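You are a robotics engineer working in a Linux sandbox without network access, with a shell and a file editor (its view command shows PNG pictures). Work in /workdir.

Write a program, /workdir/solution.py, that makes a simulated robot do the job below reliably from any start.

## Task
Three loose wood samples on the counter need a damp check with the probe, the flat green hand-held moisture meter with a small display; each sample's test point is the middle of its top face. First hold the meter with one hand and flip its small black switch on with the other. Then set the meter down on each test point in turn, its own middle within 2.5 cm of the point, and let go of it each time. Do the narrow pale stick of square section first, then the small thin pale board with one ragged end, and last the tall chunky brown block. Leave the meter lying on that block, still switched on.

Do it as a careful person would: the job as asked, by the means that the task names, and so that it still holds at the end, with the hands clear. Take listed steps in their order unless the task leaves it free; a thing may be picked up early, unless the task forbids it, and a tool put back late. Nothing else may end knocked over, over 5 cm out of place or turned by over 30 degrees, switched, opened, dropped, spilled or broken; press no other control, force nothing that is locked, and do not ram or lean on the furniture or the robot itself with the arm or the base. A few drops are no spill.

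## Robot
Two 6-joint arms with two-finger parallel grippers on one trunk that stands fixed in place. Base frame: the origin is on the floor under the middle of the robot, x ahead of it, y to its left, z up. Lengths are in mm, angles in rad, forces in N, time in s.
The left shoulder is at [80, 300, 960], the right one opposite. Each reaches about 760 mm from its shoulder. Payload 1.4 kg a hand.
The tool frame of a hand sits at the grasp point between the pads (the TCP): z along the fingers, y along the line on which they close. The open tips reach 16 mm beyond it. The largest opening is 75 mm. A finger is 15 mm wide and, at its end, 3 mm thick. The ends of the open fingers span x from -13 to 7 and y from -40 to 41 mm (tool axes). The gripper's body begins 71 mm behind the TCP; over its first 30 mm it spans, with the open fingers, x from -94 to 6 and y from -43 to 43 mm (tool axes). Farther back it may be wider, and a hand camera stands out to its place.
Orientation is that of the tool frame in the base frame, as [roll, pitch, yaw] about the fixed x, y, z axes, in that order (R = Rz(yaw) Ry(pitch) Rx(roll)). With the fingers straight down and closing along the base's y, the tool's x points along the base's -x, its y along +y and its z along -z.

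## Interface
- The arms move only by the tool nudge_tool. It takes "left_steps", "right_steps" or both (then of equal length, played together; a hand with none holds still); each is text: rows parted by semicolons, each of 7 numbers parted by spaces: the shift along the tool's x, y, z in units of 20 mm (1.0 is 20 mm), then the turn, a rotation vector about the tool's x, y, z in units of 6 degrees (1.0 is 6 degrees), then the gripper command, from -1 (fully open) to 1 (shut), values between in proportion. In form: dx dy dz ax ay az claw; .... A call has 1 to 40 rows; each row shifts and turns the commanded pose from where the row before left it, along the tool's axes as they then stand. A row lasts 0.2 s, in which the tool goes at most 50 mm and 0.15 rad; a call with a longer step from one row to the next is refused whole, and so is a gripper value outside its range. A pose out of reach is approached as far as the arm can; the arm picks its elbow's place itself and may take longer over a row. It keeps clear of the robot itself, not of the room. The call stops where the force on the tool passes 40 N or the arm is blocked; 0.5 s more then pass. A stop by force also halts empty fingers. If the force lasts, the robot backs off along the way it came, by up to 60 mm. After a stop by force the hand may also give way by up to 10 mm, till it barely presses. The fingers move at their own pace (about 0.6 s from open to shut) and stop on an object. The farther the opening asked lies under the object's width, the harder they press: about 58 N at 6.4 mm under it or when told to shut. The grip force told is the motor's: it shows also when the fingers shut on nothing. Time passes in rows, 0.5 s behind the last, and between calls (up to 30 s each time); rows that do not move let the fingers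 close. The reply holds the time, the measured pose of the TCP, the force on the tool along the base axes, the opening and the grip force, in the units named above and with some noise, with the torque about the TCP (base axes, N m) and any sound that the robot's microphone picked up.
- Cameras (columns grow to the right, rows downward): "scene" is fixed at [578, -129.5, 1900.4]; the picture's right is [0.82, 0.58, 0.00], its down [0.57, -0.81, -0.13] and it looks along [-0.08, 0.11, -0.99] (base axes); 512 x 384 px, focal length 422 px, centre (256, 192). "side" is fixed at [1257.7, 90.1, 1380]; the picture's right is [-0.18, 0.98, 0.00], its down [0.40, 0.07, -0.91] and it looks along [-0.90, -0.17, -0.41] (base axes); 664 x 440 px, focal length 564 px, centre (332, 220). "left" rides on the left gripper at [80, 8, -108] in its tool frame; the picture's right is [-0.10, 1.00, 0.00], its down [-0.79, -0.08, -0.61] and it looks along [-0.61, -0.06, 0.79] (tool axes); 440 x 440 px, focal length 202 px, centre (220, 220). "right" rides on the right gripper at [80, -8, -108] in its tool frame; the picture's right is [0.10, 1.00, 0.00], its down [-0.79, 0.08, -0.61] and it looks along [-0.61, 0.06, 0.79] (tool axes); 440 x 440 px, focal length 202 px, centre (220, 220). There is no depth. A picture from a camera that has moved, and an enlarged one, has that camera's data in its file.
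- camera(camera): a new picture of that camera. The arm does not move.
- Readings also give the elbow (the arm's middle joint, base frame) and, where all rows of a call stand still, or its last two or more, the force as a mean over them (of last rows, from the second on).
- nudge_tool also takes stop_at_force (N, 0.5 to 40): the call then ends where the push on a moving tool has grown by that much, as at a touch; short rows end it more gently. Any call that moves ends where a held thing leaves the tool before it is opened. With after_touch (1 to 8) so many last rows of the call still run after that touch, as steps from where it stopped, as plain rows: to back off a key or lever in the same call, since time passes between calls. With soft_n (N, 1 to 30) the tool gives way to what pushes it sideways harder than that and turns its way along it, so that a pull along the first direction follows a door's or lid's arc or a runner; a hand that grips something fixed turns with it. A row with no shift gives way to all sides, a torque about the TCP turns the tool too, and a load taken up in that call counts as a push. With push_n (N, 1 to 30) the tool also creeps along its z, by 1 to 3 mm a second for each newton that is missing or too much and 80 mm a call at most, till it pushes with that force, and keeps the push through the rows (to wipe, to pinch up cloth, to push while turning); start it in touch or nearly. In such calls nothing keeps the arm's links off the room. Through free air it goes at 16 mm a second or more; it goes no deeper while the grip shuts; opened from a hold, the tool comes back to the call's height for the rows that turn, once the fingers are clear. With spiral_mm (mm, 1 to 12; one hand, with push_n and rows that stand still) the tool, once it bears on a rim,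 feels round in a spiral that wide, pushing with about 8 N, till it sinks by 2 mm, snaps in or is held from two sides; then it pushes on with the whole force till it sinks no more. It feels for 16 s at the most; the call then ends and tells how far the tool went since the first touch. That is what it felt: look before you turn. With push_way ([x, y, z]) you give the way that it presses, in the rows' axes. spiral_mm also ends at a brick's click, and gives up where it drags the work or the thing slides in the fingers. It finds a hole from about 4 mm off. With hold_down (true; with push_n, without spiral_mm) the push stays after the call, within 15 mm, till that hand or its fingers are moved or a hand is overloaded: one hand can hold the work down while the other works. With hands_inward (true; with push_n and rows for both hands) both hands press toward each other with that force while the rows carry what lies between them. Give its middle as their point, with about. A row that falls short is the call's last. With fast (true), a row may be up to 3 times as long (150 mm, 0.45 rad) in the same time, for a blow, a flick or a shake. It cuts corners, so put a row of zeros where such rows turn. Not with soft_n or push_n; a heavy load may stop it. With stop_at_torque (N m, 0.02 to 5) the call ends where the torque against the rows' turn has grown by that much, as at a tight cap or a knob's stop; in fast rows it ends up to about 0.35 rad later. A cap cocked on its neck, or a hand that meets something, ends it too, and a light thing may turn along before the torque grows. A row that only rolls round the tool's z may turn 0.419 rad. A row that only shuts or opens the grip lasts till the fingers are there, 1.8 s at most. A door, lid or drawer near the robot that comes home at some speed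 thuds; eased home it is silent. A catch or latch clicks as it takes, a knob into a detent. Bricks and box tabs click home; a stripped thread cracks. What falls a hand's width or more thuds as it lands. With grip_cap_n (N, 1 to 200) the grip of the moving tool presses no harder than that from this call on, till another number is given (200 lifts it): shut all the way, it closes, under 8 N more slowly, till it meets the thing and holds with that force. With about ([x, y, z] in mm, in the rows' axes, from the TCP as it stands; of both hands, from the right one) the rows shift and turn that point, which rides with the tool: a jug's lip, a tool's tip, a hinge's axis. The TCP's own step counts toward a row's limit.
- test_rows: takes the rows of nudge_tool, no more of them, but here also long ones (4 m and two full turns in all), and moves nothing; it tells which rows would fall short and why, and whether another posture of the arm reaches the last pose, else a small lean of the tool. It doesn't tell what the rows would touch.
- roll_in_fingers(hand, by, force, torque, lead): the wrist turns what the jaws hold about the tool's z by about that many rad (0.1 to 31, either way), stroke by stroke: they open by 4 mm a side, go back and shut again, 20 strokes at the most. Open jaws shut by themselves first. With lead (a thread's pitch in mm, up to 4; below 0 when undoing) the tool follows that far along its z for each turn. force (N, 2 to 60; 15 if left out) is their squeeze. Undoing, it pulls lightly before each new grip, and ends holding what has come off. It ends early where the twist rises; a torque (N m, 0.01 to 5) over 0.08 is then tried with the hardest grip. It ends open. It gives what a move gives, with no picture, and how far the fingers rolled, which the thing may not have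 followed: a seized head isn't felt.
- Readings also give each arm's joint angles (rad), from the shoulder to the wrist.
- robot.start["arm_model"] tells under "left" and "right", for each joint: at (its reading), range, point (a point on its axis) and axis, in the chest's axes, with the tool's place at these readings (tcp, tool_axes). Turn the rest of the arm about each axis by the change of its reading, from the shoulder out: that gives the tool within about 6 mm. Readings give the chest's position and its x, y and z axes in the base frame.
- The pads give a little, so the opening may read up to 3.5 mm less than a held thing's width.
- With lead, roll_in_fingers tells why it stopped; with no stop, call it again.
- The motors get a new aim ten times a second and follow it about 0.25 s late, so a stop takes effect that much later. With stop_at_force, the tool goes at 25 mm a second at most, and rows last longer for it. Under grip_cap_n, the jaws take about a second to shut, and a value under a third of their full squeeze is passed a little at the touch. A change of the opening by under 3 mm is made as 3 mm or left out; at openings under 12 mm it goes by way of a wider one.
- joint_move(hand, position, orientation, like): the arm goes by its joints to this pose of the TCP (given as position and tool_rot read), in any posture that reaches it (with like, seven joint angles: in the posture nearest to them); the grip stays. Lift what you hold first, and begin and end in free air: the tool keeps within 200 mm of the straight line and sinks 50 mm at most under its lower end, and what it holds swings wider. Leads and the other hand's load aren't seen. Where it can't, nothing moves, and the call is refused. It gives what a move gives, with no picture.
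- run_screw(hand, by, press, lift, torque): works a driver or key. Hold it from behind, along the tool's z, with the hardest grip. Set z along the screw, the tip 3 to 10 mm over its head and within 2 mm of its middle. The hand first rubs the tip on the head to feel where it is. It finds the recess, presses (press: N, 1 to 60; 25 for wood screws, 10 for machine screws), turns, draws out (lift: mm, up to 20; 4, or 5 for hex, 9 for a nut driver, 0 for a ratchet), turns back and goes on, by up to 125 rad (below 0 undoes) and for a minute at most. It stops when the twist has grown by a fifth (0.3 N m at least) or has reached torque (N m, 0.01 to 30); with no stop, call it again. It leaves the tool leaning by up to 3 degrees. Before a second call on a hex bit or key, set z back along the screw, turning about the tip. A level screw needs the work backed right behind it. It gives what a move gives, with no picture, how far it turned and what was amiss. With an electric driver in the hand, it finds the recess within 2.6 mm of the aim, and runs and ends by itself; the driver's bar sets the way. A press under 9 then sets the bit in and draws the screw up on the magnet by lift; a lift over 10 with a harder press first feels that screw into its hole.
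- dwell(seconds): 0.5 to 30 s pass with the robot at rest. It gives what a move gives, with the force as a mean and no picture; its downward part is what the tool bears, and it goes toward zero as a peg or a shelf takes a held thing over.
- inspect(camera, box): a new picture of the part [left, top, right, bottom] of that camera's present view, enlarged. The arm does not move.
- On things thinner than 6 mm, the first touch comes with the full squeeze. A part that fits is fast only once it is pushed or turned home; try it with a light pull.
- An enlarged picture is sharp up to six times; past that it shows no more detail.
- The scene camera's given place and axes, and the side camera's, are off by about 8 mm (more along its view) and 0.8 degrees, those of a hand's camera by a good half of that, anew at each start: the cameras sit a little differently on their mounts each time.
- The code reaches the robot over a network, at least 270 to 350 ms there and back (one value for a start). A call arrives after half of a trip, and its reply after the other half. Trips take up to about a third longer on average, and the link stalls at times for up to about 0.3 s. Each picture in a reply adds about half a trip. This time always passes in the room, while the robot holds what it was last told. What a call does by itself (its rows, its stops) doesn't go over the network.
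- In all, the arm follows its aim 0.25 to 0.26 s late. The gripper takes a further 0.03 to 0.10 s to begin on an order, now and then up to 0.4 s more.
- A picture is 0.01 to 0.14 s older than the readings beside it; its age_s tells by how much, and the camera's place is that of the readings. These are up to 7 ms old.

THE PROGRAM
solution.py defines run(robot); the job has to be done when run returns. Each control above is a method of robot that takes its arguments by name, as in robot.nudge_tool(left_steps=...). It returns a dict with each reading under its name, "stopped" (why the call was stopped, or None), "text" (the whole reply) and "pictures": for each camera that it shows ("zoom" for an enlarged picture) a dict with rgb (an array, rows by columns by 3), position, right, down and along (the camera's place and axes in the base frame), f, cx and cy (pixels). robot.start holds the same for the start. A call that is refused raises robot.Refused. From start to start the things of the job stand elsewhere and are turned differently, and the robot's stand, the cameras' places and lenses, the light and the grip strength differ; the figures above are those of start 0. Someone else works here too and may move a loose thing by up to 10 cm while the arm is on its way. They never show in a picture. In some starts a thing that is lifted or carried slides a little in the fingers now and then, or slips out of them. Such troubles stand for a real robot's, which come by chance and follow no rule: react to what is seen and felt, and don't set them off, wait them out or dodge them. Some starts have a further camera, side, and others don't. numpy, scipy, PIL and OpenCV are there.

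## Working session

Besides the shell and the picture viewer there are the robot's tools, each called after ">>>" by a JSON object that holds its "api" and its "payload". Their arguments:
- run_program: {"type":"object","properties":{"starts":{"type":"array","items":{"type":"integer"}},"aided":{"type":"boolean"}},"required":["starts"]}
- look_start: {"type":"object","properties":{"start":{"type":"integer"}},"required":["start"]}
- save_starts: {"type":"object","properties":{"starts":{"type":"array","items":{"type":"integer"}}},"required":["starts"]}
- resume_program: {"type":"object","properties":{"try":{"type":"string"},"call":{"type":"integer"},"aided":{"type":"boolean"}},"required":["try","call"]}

Start 0 reads:
time_s: 0.0
left_position: [395.7, 299.3, 889.7]
left_tool_rot: [3.137, -0.005, 3.131]
left_ft_force: [0.1, -0.3, 0.6]
left_moment: [0.0, -0.03, -0.02]
left_gripper_width: 74.9
left_gripper_force: 0.1
left_joint angles: [0.005, 0.463, 0.0, 1.616, 1.07, 1.576, -0.005]
left_elbow: [198.0, 299.0, 1196.1]
right_position: [398.2, -300.1, 885.6]
right_tool_rot: [-3.136, 0.007, -3.133]
right_ft_force: [0.4, 1.1, 1.1]
right_moment: [0.04, 0.03, 0.01]
right_gripper_width: 74.9
right_gripper_force: 0.1
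right_joint angles: [0.003, 0.464, 0.0, 1.627, 1.044, 1.576, -0.005]
right_elbow: [198.1, -300.0, 1196.0]
chest position: [-0.1, 0.1, 959.9]
chest axes: [[1.0, 0.0, 0.0], [0.0, 1.0, 0.0], [0.0, 0.0, 1.0]]
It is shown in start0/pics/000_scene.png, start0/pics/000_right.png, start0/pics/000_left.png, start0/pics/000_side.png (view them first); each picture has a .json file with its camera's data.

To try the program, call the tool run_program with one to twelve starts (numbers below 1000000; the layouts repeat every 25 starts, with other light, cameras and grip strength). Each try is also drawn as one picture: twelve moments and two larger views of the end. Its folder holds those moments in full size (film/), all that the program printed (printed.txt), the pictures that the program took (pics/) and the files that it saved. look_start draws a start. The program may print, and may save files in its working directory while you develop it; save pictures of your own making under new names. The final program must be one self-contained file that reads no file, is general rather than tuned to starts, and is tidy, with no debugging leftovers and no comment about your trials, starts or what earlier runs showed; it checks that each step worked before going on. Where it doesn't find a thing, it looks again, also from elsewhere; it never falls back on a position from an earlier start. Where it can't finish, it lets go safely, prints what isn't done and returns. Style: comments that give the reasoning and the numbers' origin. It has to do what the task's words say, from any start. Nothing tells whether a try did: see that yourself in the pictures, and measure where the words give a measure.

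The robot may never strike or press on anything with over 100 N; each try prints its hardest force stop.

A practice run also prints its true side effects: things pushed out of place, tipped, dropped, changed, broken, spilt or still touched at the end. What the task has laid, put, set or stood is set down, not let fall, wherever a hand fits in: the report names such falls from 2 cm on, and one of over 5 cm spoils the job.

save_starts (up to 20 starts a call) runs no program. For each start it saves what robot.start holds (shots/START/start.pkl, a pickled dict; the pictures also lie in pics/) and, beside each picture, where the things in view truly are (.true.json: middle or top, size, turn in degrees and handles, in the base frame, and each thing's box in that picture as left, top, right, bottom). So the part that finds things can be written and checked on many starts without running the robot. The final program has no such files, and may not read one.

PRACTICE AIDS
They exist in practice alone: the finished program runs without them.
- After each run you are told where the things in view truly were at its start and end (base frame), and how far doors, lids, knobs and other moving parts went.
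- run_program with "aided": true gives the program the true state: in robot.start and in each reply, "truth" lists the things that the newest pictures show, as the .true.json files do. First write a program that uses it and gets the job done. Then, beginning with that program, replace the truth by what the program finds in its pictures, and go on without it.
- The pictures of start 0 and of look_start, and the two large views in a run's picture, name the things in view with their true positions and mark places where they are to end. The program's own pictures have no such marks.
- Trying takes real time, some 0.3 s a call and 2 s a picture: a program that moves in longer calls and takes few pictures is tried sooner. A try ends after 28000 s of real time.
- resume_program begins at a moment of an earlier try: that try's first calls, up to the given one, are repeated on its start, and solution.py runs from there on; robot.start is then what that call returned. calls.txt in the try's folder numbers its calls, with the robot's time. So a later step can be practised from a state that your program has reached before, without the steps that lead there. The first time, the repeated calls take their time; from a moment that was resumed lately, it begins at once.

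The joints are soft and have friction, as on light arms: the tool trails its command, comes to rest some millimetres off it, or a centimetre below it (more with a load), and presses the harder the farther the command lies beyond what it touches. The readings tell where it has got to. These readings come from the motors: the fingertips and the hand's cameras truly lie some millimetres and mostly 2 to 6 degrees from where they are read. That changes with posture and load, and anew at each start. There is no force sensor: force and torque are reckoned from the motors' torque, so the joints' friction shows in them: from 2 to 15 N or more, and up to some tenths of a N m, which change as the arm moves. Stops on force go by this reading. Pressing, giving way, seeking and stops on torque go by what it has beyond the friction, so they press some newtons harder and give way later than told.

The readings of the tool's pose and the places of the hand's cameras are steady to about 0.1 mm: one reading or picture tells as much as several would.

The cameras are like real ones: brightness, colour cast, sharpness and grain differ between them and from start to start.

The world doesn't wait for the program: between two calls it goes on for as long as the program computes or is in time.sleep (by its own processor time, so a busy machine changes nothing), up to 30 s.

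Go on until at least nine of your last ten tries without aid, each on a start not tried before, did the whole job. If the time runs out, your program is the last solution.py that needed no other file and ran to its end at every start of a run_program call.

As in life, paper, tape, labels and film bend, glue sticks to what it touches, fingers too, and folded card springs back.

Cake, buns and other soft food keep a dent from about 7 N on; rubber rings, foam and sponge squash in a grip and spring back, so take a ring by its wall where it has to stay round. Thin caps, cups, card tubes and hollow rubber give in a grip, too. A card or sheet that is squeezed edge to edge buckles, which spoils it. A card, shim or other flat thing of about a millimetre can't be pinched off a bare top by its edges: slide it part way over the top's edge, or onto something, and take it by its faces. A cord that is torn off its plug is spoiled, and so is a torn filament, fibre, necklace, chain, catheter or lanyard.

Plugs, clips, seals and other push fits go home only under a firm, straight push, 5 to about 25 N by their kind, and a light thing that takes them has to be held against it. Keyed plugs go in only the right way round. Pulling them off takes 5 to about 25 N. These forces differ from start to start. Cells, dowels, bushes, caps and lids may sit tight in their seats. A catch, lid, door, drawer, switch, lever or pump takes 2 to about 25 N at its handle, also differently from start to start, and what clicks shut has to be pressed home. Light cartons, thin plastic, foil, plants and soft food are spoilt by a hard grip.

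```bash
cd /workdir; ls -laR . | head -50; for f in start0/pics/*.json; do echo $f; cat $f; echo; done; nproc; free -g; python3 --version
```

```text
.:
total 16
drwxr-xr-x  4 agent agent 4096 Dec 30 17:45 .
drwxr-xr-x 22 root  root  4096 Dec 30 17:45 ..
drwxr-xr-x  2 agent agent 4096 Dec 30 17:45 pics
drwxr-xr-x  3 agent agent 4096 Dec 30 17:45 start0

./pics:
total 8
drwxr-xr-x 2 agent agent 4096 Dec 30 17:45 .
drwxr-xr-x 4 agent agent 4096 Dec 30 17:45 ..

./start0:
total 12
drwxr-xr-x 3 agent agent 4096 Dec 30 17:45 .
drwxr-xr-x 4 agent agent 4096 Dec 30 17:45 ..
drwxr-xr-x 2 agent agent 4096 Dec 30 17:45 pics

./start0/pics:
total 1384
drwxr-xr-x 2 agent agent   4096 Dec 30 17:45 .
drwxr-xr-x 3 agent agent   4096 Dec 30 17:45 ..
-rw-r--r-- 1 agent agent    194 Jan  1  1970 000_left.json
-rw-r--r-- 1 agent agent 292566 Jan  1  1970 000_left.png
-rw-r--r-- 1 agent agent    197 Jan  1  1970 000_right.json
-rw-r--r-- 1 agent agent 272992 Jan  1  1970 000_right.png
-rw-r--r-- 1 agent agent    196 Jan  1  1970 000_scene.json
-rw-r--r-- 1 agent agent 317241 Jan  1  1970 000_scene.png
-rw-r--r-- 1 agent agent    196 Jan  1  1970 000_side.json
-rw-r--r-- 1 agent agent 502801 Jan  1  1970 000_side.png
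start0/pics/000_left.json
{"position": [316.6, 308.4, 998.4], "right": [0.1065, 0.9943, 0.0046], "down": [0.7891, -0.0873, 0.608], "along": [0.605, -0.0612, -0.7939], "f": 202.5, "cx": 220.0, "cy": 220.0, "age_s": 0.021}
start0/pics/000_right.json
{"position": [317.5, -307.4, 993.7], "right": [-0.1077, 0.9942, -0.0061], "down": [0.7814, 0.0884, 0.6178], "along": [0.6147, 0.0618, -0.7863], "f": 202.5, "cx": 220.0, "cy": 220.0, "age_s": 0.035}
start0/pics/000_scene.json
{"position": [578.0, -129.5, 1900.4], "right": [0.8151, 0.5793, 0.0], "down": [0.5744, -0.8082, -0.1298], "along": [-0.0752, 0.1058, -0.9915], "f": 422.4, "cx": 256.0, "cy": 192.0, "age_s": 0.032}
start0/pics/000_side.json
{"position": [1257.7, 90.1, 1380.0], "right": [-0.1828, 0.9831, 0.0], "down": [0.4029, 0.0749, -0.9122], "along": [-0.8968, -0.1668, -0.4098], "f": 563.7, "cx": 332.0, "cy": 220.0, "age_s": 0.031}
2
               total        used        free      shared  buff/cache   available
Mem:               3           0           3           0           0           3
Swap:              0           0           0
Python 3.13.15
```

View /workdir/start0/pics/000_scene.png

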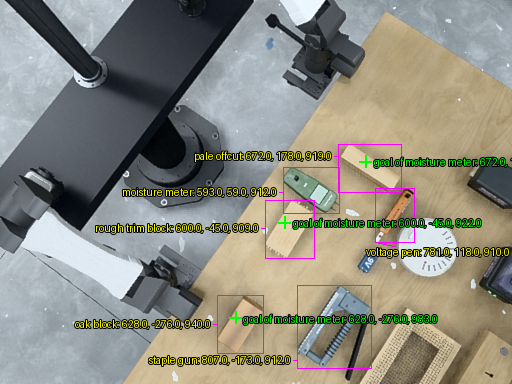

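View /workdir/start0/pics/000_side.png

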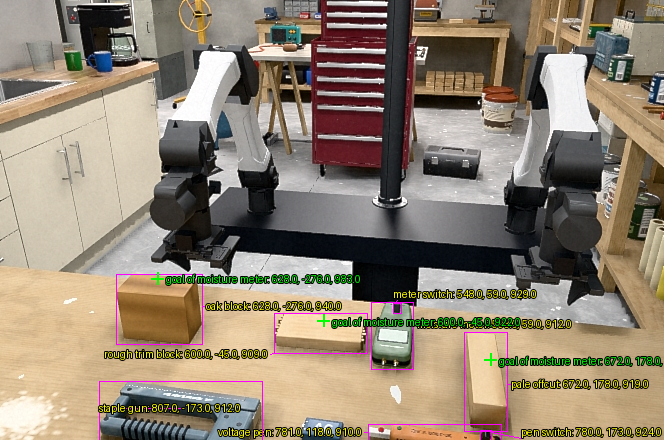

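View /workdir/start0/pics/000_left.png

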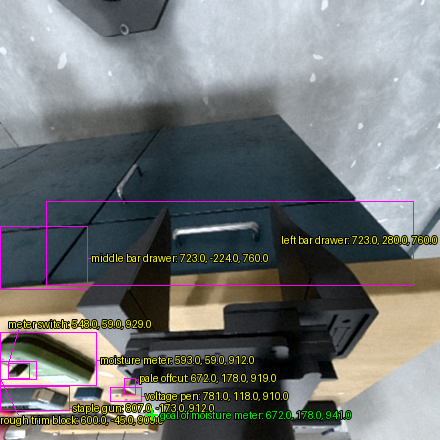

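View /workdir/start0/pics/000_right.png

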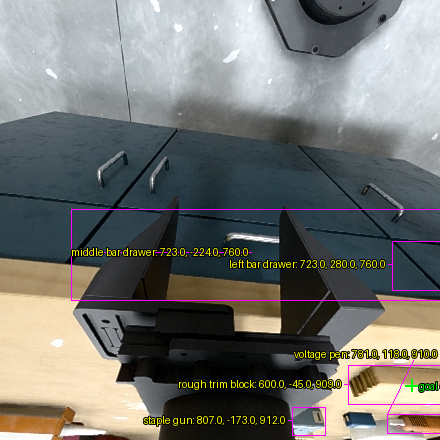

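>>> {"api": "save_starts", "payload": {"starts": [0,1,2,3,4,5,6,7,8,9,10,11,12,13,14,15,16,17,18,19]}}

```text
shots/0: start.pkl, pics/000_scene.true.json, pics/000_right.true.json, pics/000_left.true.json, pics/000_side.true.json
shots/1: start.pkl, pics/000_scene.true.json, pics/000_right.true.json, pics/000_left.true.json, pics/000_side.true.json
shots/2: start.pkl, pics/000_scene.true.json, pics/000_right.true.json, pics/000_left.true.json, pics/000_side.true.json
shots/3: start.pkl, pics/000_scene.true.json, pics/000_right.true.json, pics/000_left.true.json, pics/000_side.true.json
shots/4: start.pkl, pics/000_scene.true.json, pics/000_right.true.json, pics/000_left.true.json, pics/000_side.true.json
shots/5: start.pkl, pics/000_scene.true.json, pics/000_right.true.json, pics/000_left.true.json, pics/000_side.true.json
shots/6: start.pkl, pics/000_scene.true.json, pics/000_right.true.json, pics/000_left.true.json, pics/000_side.true.json
shots/7: start.pkl, pics/000_scene.true.json, pics/000_right.true.json, pics/000_left.true.json, pics/000_side.true.json
shots/8: start.pkl, pics/000_scene.true.json, pics/000_right.true.json, pics/000_left.true.json, pics/000_side.true.json
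shots/9: start.pkl, pics/000_scene.true.json, pics/000_right.true.json, pics/000_left.true.json, pics/000_side.true.json
shots/10: start.pkl, pics/000_scene.true.json, pics/000_right.true.json, pics/000_left.true.json, pics/000_side.true.json
shots/11: start.pkl, pics/000_scene.true.json, pics/000_right.true.json, pics/000_left.true.json, pics/000_side.true.json
shots/12: start.pkl, pics/000_scene.true.json, pics/000_right.true.json, pics/000_left.true.json, pics/000_side.true.json
shots/13: start.pkl, pics/000_scene.true.json, pics/000_right.true.json, pics/000_left.true.json, pics/000_side.true.json
shots/14: start.pkl, pics/000_scene.true.json, pics/000_right.true.json, pics/000_left.true.json, pics/000_side.true.json
shots/15: start.pkl, pics/000_scene.true.json, pics/000_right.true.json, pics/000_left.true.json, pics/000_side.true.json
shots/16: start.pkl, pics/000_scene.true.json, pics/000_right.true.json, pics/000_left.true.json, pics/000_side.true.json
shots/17: start.pkl, pics/000_scene.true.json, pics/000_right.true.json, pics/000_left.true.json, pics/000_side.true.json
shots/18: start.pkl, pics/000_scene.true.json, pics/000_right.true.json, pics/000_left.true.json, pics/000_side.true.json
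shots/19: start.pkl, pics/000_scene.true.json, pics/000_right.true.json, pics/000_left.true.json, pics/000_side.true.json
```

```bash
cd /workdir; ls -R shots/0; cat shots/0/pics/000_scene.true.json; echo; cat shots/0/pics/000_side.true.json; python3 -c "
import pickle
d=pickle.load(open('shots/0/start.pkl','rb'))
for k,v in d.items():
    if k!='pictures': print(k,':',v)
for k,v in d['pictures'].items(): print(k,{a:(b if a!='rgb' else b.shape) for a,b in v.items()})
"; pip list 2>/dev/null
```

```text
shots/0:
pics
start.pkl

shots/0/pics:
000_left.json
000_left.png
000_left.true.json
000_right.json
000_right.png
000_right.true.json
000_scene.json
000_scene.png
000_scene.true.json
000_side.json
000_side.png
000_side.true.json
{"time_s": 0.0, "things": [{"name": "moisture meter", "centre": [593.0, 59.0, 912.0], "size": [54.0, 145.0, 24.0], "yaw": -90.0, "tilt": 0, "foot_top_z": [900.0, 924.0], "box": [283, 167, 339, 213]}, {"name": "meter switch", "centre": [548.0, 59.0, 929.0], "handles": [[547.0, 59.0, 933.0]], "moves": "turns", "axis": [0.0, 1.0, 0.0], "pivot": [551.0, 59.0, 923.0], "now": -0.0, "shut_open": [0.0, 50.0]}, {"name": "pale offcut", "centre": [672.0, 178.0, 919.0], "size": [140.0, 38.0, 38.0], "yaw": -179.0, "tilt": 0, "foot_top_z": [900.0, 938.0], "box": [338, 144, 401, 192]}, {"name": "rough trim block", "centre": [600.0, -45.0, 909.0], "size": [120.0, 60.0, 19.0], "yaw": -87.0, "tilt": 0, "foot_top_z": [900.0, 919.0], "box": [265, 200, 314, 258]}, {"name": "oak block", "centre": [628.0, -276.0, 940.0], "size": [100.0, 51.0, 80.0], "yaw": 92.0, "tilt": 0, "foot_top_z": [900.0, 980.0], "box": [217, 295, 263, 353]}, {"name": "left bar drawer", "centre": [723.0, 280.0, 760.0], "handles": [[500.0, 280.0, 780.0]], "moves": "slides", "axis": [-1.0, 0.0, 0.0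], "now": 0.0, "shut_open": [0.0, 360.0]}, {"name": "middle bar drawer", "centre": [723.0, -224.0, 760.0], "handles": [[500.0, -224.0, 780.0]], "moves": "slides", "axis": [-1.0, 0.0, 0.0], "now": 0.0, "shut_open": [0.0, 360.0]}, {"name": "pen switch", "centre": [780.0, 173.0, 924.0], "handles": [[780.0, 174.0, 927.0]], "moves": "turns", "axis": [1.0, 0.0, 0.0], "pivot": [780.0, 170.0, 919.0], "now": -0.0, "shut_open": [0.0, 50.0]}, {"name": "voltage pen", "centre": [781.0, 118.0, 910.0], "size": [145.0, 24.0, 20.0], "yaw": -90.0, "tilt": 0, "foot_top_z": [900.0, 920.0], "box": [375, 188, 414, 242]}, {"name": "staple gun", "centre": [807.0, -173.0, 912.0], "size": [176.0, 85.0, 24.0], "yaw": -90.0, "tilt": 0, "foot_top_z": [900.0, 924.0], "handles": [[827.0, -200.0, 912.0]], "box": [297, 285, 371, 368]}]}
{"time_s": 0.0, "things": [{"name": "moisture meter", "centre": [593.0, 59.0, 912.0], "size": [54.0, 145.0, 24.0], "yaw": -90.0, "tilt": 0, "foot_top_z": [900.0, 924.0], "box": [371, 302, 413, 369]}, {"name": "meter switch", "centre": [548.0, 59.0, 929.0], "handles": [[547.0, 59.0, 933.0]], "moves": "turns", "axis": [0.0, 1.0, 0.0], "pivot": [551.0, 59.0, 923.0], "now": -0.0, "shut_open": [0.0, 50.0], "box": [393, 303, 401, 313]}, {"name": "pale offcut", "centre": [672.0, 178.0, 919.0], "size": [140.0, 38.0, 38.0], "yaw": -179.0, "tilt": 0, "foot_top_z": [900.0, 938.0], "box": [464, 332, 507, 431]}, {"name": "rough trim block", "centre": [600.0, -45.0, 909.0], "size": [120.0, 60.0, 19.0], "yaw": -87.0, "tilt": 0, "foot_top_z": [900.0, 919.0], "box": [274, 313, 367, 353]}, {"name": "oak block", "centre": [628.0, -276.0, 940.0], "size": [100.0, 51.0, 80.0], "yaw": 92.0, "tilt": 0, "foot_top_z": [900.0, 980.0], "box": [116, 274, 202, 344]}, {"name": "left bar drawer", "centre":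 [723.0, 280.0, 760.0], "handles": [[500.0, 280.0, 780.0]], "moves": "slides", "axis": [-1.0, 0.0, 0.0], "now": 0.0, "shut_open": [0.0, 360.0]}, {"name": "middle bar drawer", "centre": [723.0, -224.0, 760.0], "handles": [[500.0, -224.0, 780.0]], "moves": "slides", "axis": [-1.0, 0.0, 0.0], "now": 0.0, "shut_open": [0.0, 360.0]}, {"name": "pen switch", "centre": [780.0, 173.0, 924.0], "handles": [[780.0, 174.0, 927.0]], "moves": "turns", "axis": [1.0, 0.0, 0.0], "pivot": [780.0, 170.0, 919.0], "now": -0.0, "shut_open": [0.0, 50.0], "box": [480, 430, 491, 440]}, {"name": "voltage pen", "centre": [781.0, 118.0, 910.0], "size": [145.0, 24.0, 20.0], "yaw": -90.0, "tilt": 0, "foot_top_z": [900.0, 920.0], "box": [368, 424, 501, 440]}, {"name": "staple gun", "centre": [807.0, -173.0, 912.0], "size": [176.0, 85.0, 24.0], "yaw": -90.0, "tilt": 0, "foot_top_z": [900.0, 924.0], "handles": [[827.0, -200.0, 912.0]], "box": [99, 381, 262, 440]}]}stopped : None
text : time_s: 0.0
left_position: [395.7, 299.3, 889.7]
left_tool_rot: [3.137, -0.005, 3.131]
left_ft_force: [0.1, -0.3, 0.6]
left_moment: [0.0, -0.03, -0.02]
left_gripper_width: 74.9
left_gripper_force: 0.1
left_joint angles: [0.005, 0.463, 0.0, 1.616, 1.07, 1.576, -0.005]
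left_elbow: [198.0, 299.0, 1196.1]
right_position: [398.2, -300.1, 885.6]
right_tool_rot: [-3.136, 0.007, -3.133]
right_ft_force: [0.4, 1.1, 1.1]
right_moment: [0.04, 0.03, 0.01]
right_gripper_width: 74.9
right_gripper_force: 0.1
right_joint angles: [0.003, 0.464, 0.0, 1.627, 1.044, 1.576, -0.005]
right_elbow: [198.1, -300.0, 1196.0]
chest position: [-0.1, 0.1, 959.9]
chest axes: [[1.0, 0.0, 0.0], [0.0, 1.0, 0.0], [0.0, 0.0, 1.0]]
time_s : 0.0
left_position : [395.7, 299.3, 889.7]
left_tool_rot : [3.137, -0.005, 3.131]
left_ft_force : [0.1, -0.3, 0.6]
left_moment : [0.0, -0.03, -0.02]
left_gripper_width : 74.9
left_gripper_force : 0.1
left_joint angles : [0.005, 0.463, 0.0, 1.616, 1.07, 1.576, -0.005]
left_elbow : [198.0, 299.0, 1196.1]
right_position : [398.2, -300.1, 885.6]
right_tool_rot : [-3.136, 0.007, -3.133]
right_ft_force : [0.4, 1.1, 1.1]
right_moment : [0.04, 0.03, 0.01]
right_gripper_width : 74.9
right_gripper_force : 0.1
right_joint angles : [0.003, 0.464, 0.0, 1.627, 1.044, 1.576, -0.005]
right_elbow : [198.1, -300.0, 1196.0]
chest position : [-0.1, 0.1, 959.9]
chest axes : [[1.0, 0.0, 0.0], [0.0, 1.0, 0.0], [0.0, 0.0, 1.0]]
arm_model : {'left': {'at': [0.00541, 0.46181, 0.0, 1.61617, 1.06901, 1.57586, -0.00454], 'range': [[-2.58309, 3.01942], [-1.53589, 2.05949], [0.0, 0.0], [0.03491, 3.05433], [-1.53589, 1.53589], [0.03491, 3.10669], [-2.05949, 2.05949]], 'point': [[60.0, 300.0, -40.9], [80.0, 299.9, 0.0], [80.0, 299.9, 0.0], [197.6, 299.2, 236.3], [440.9, 297.9, 169.8], [480.0, 297.7, 95.5], [440.3, 298.1, 60.5]], 'axis': [[0.0, 0.0, -1.0], [0.0054, 1.0, 0.0], [0.0, 0.0, 0.0], [0.0054, 1.0, 0.0], [0.0054, 1.0, 0.0], [1.0, -0.0054, -0.0056], [0.0055, -0.0051, 1.0]], 'slides': [False, False, False, False, False, False, False], 'tcp': [395.6, 299.2, -70.3],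 'tool_axes': [[-0.9999, 0.0099, 0.0056], [0.0099, 0.9999, 0.0051], [-0.0055, 0.0051, -1.0]]}, 'right': {'at': [0.00332, 0.46391, 0.0, 1.62734, 1.04336, 1.57656, -0.00611], 'range': [[-2.58309, 3.01942], [-1.53589, 2.05949], [0.0, 0.0], [0.03491, 3.05433], [-1.53589, 1.53589], [0.03491, 3.10669], [-2.05949, 2.05949]], 'point': [[60.0, -300.0, -40.9], [80.0, -299.9, 0.0], [80.0, -299.9, 0.0], [198.1, -299.5, 236.1], [440.5, -298.7, 166.3], [480.5, -298.6, 92.6], [441.3, -298.9, 57.0]], 'axis': [[0.0, 0.0, 1.0], [-0.0034, 1.0, 0.0], [0.0, 0.0, 0.0], [-0.0034, 1.0, 0.0], [-0.0034, 1.0, 0.0], [-1.0, -0.0034, -0.007], [0.007, -0.0056, -1.0]], 'slides': [False, False, False, False, False, False, False], 'tcp': [398.2, -300.1, -74.3], 'tool_axes': [[-0.9999, -0.0095, -0.0069], [-0.0094, 0.9999, -0.0057], [0.007, -0.0056, -1.0]]}}
scene {'position': array([ 578. , -129.5, 1900.4]), 'right': array([0.8151, 0.5793, 0.    ]), 'down': array([ 0.5744, -0.8082, -0.1298]), 'along': array([-0.0752,  0.1058, -0.9915]), 'f': 422.4, 'cx': 256.0, 'cy': 192.0, 'age_s': 0.032, 'rgb': (384, 512, 3)}
right {'position': array([ 317.5, -307.4,  993.7]), 'right': array([-0.1077,  0.9942, -0.0061]), 'down': array([0.7814, 0.0884, 0.6178]), 'along': array([ 0.6147,  0.0618, -0.7863]), 'f': 202.5, 'cx': 220.0, 'cy': 220.0, 'age_s': 0.035, 'rgb': (440, 440, 3)}
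left {'position': array([316.6, 308.4, 998.4]), 'right': array([0.1065, 0.9943, 0.0046]), 'down': array([ 0.7891, -0.0873,  0.608 ]), 'along': array([ 0.605 , -0.0612, -0.7939]), 'f': 202.5, 'cx': 220.0, 'cy': 220.0, 'age_s': 0.021, 'rgb': (440, 440, 3)}
side {'position': array([1257.7,   90.1, 1380. ]), 'right': array([-0.1828,  0.9831,  0.    ]), 'down': array([ 0.4029,  0.0749, -0.9122]), 'along': array([-0.8968, -0.1668, -0.4098]), 'f': 563.7, 'cx': 332.0, 'cy': 220.0, 'age_s': 0.031, 'rgb': (440, 664, 3)}
```

>>> {"api": "save_starts", "payload": {"starts": [20,21,22,23,24]}}

```text
shots/20: start.pkl, pics/000_scene.true.json, pics/000_right.true.json, pics/000_left.true.json, pics/000_side.true.json
shots/21: start.pkl, pics/000_scene.true.json, pics/000_right.true.json, pics/000_left.true.json, pics/000_side.true.json
shots/22: start.pkl, pics/000_scene.true.json, pics/000_right.true.json, pics/000_left.true.json, pics/000_side.true.json
shots/23: start.pkl, pics/000_scene.true.json, pics/000_right.true.json, pics/000_left.true.json, pics/000_side.true.json
shots/24: start.pkl, pics/000_scene.true.json, pics/000_right.true.json, pics/000_left.true.json, pics/000_side.true.json
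```

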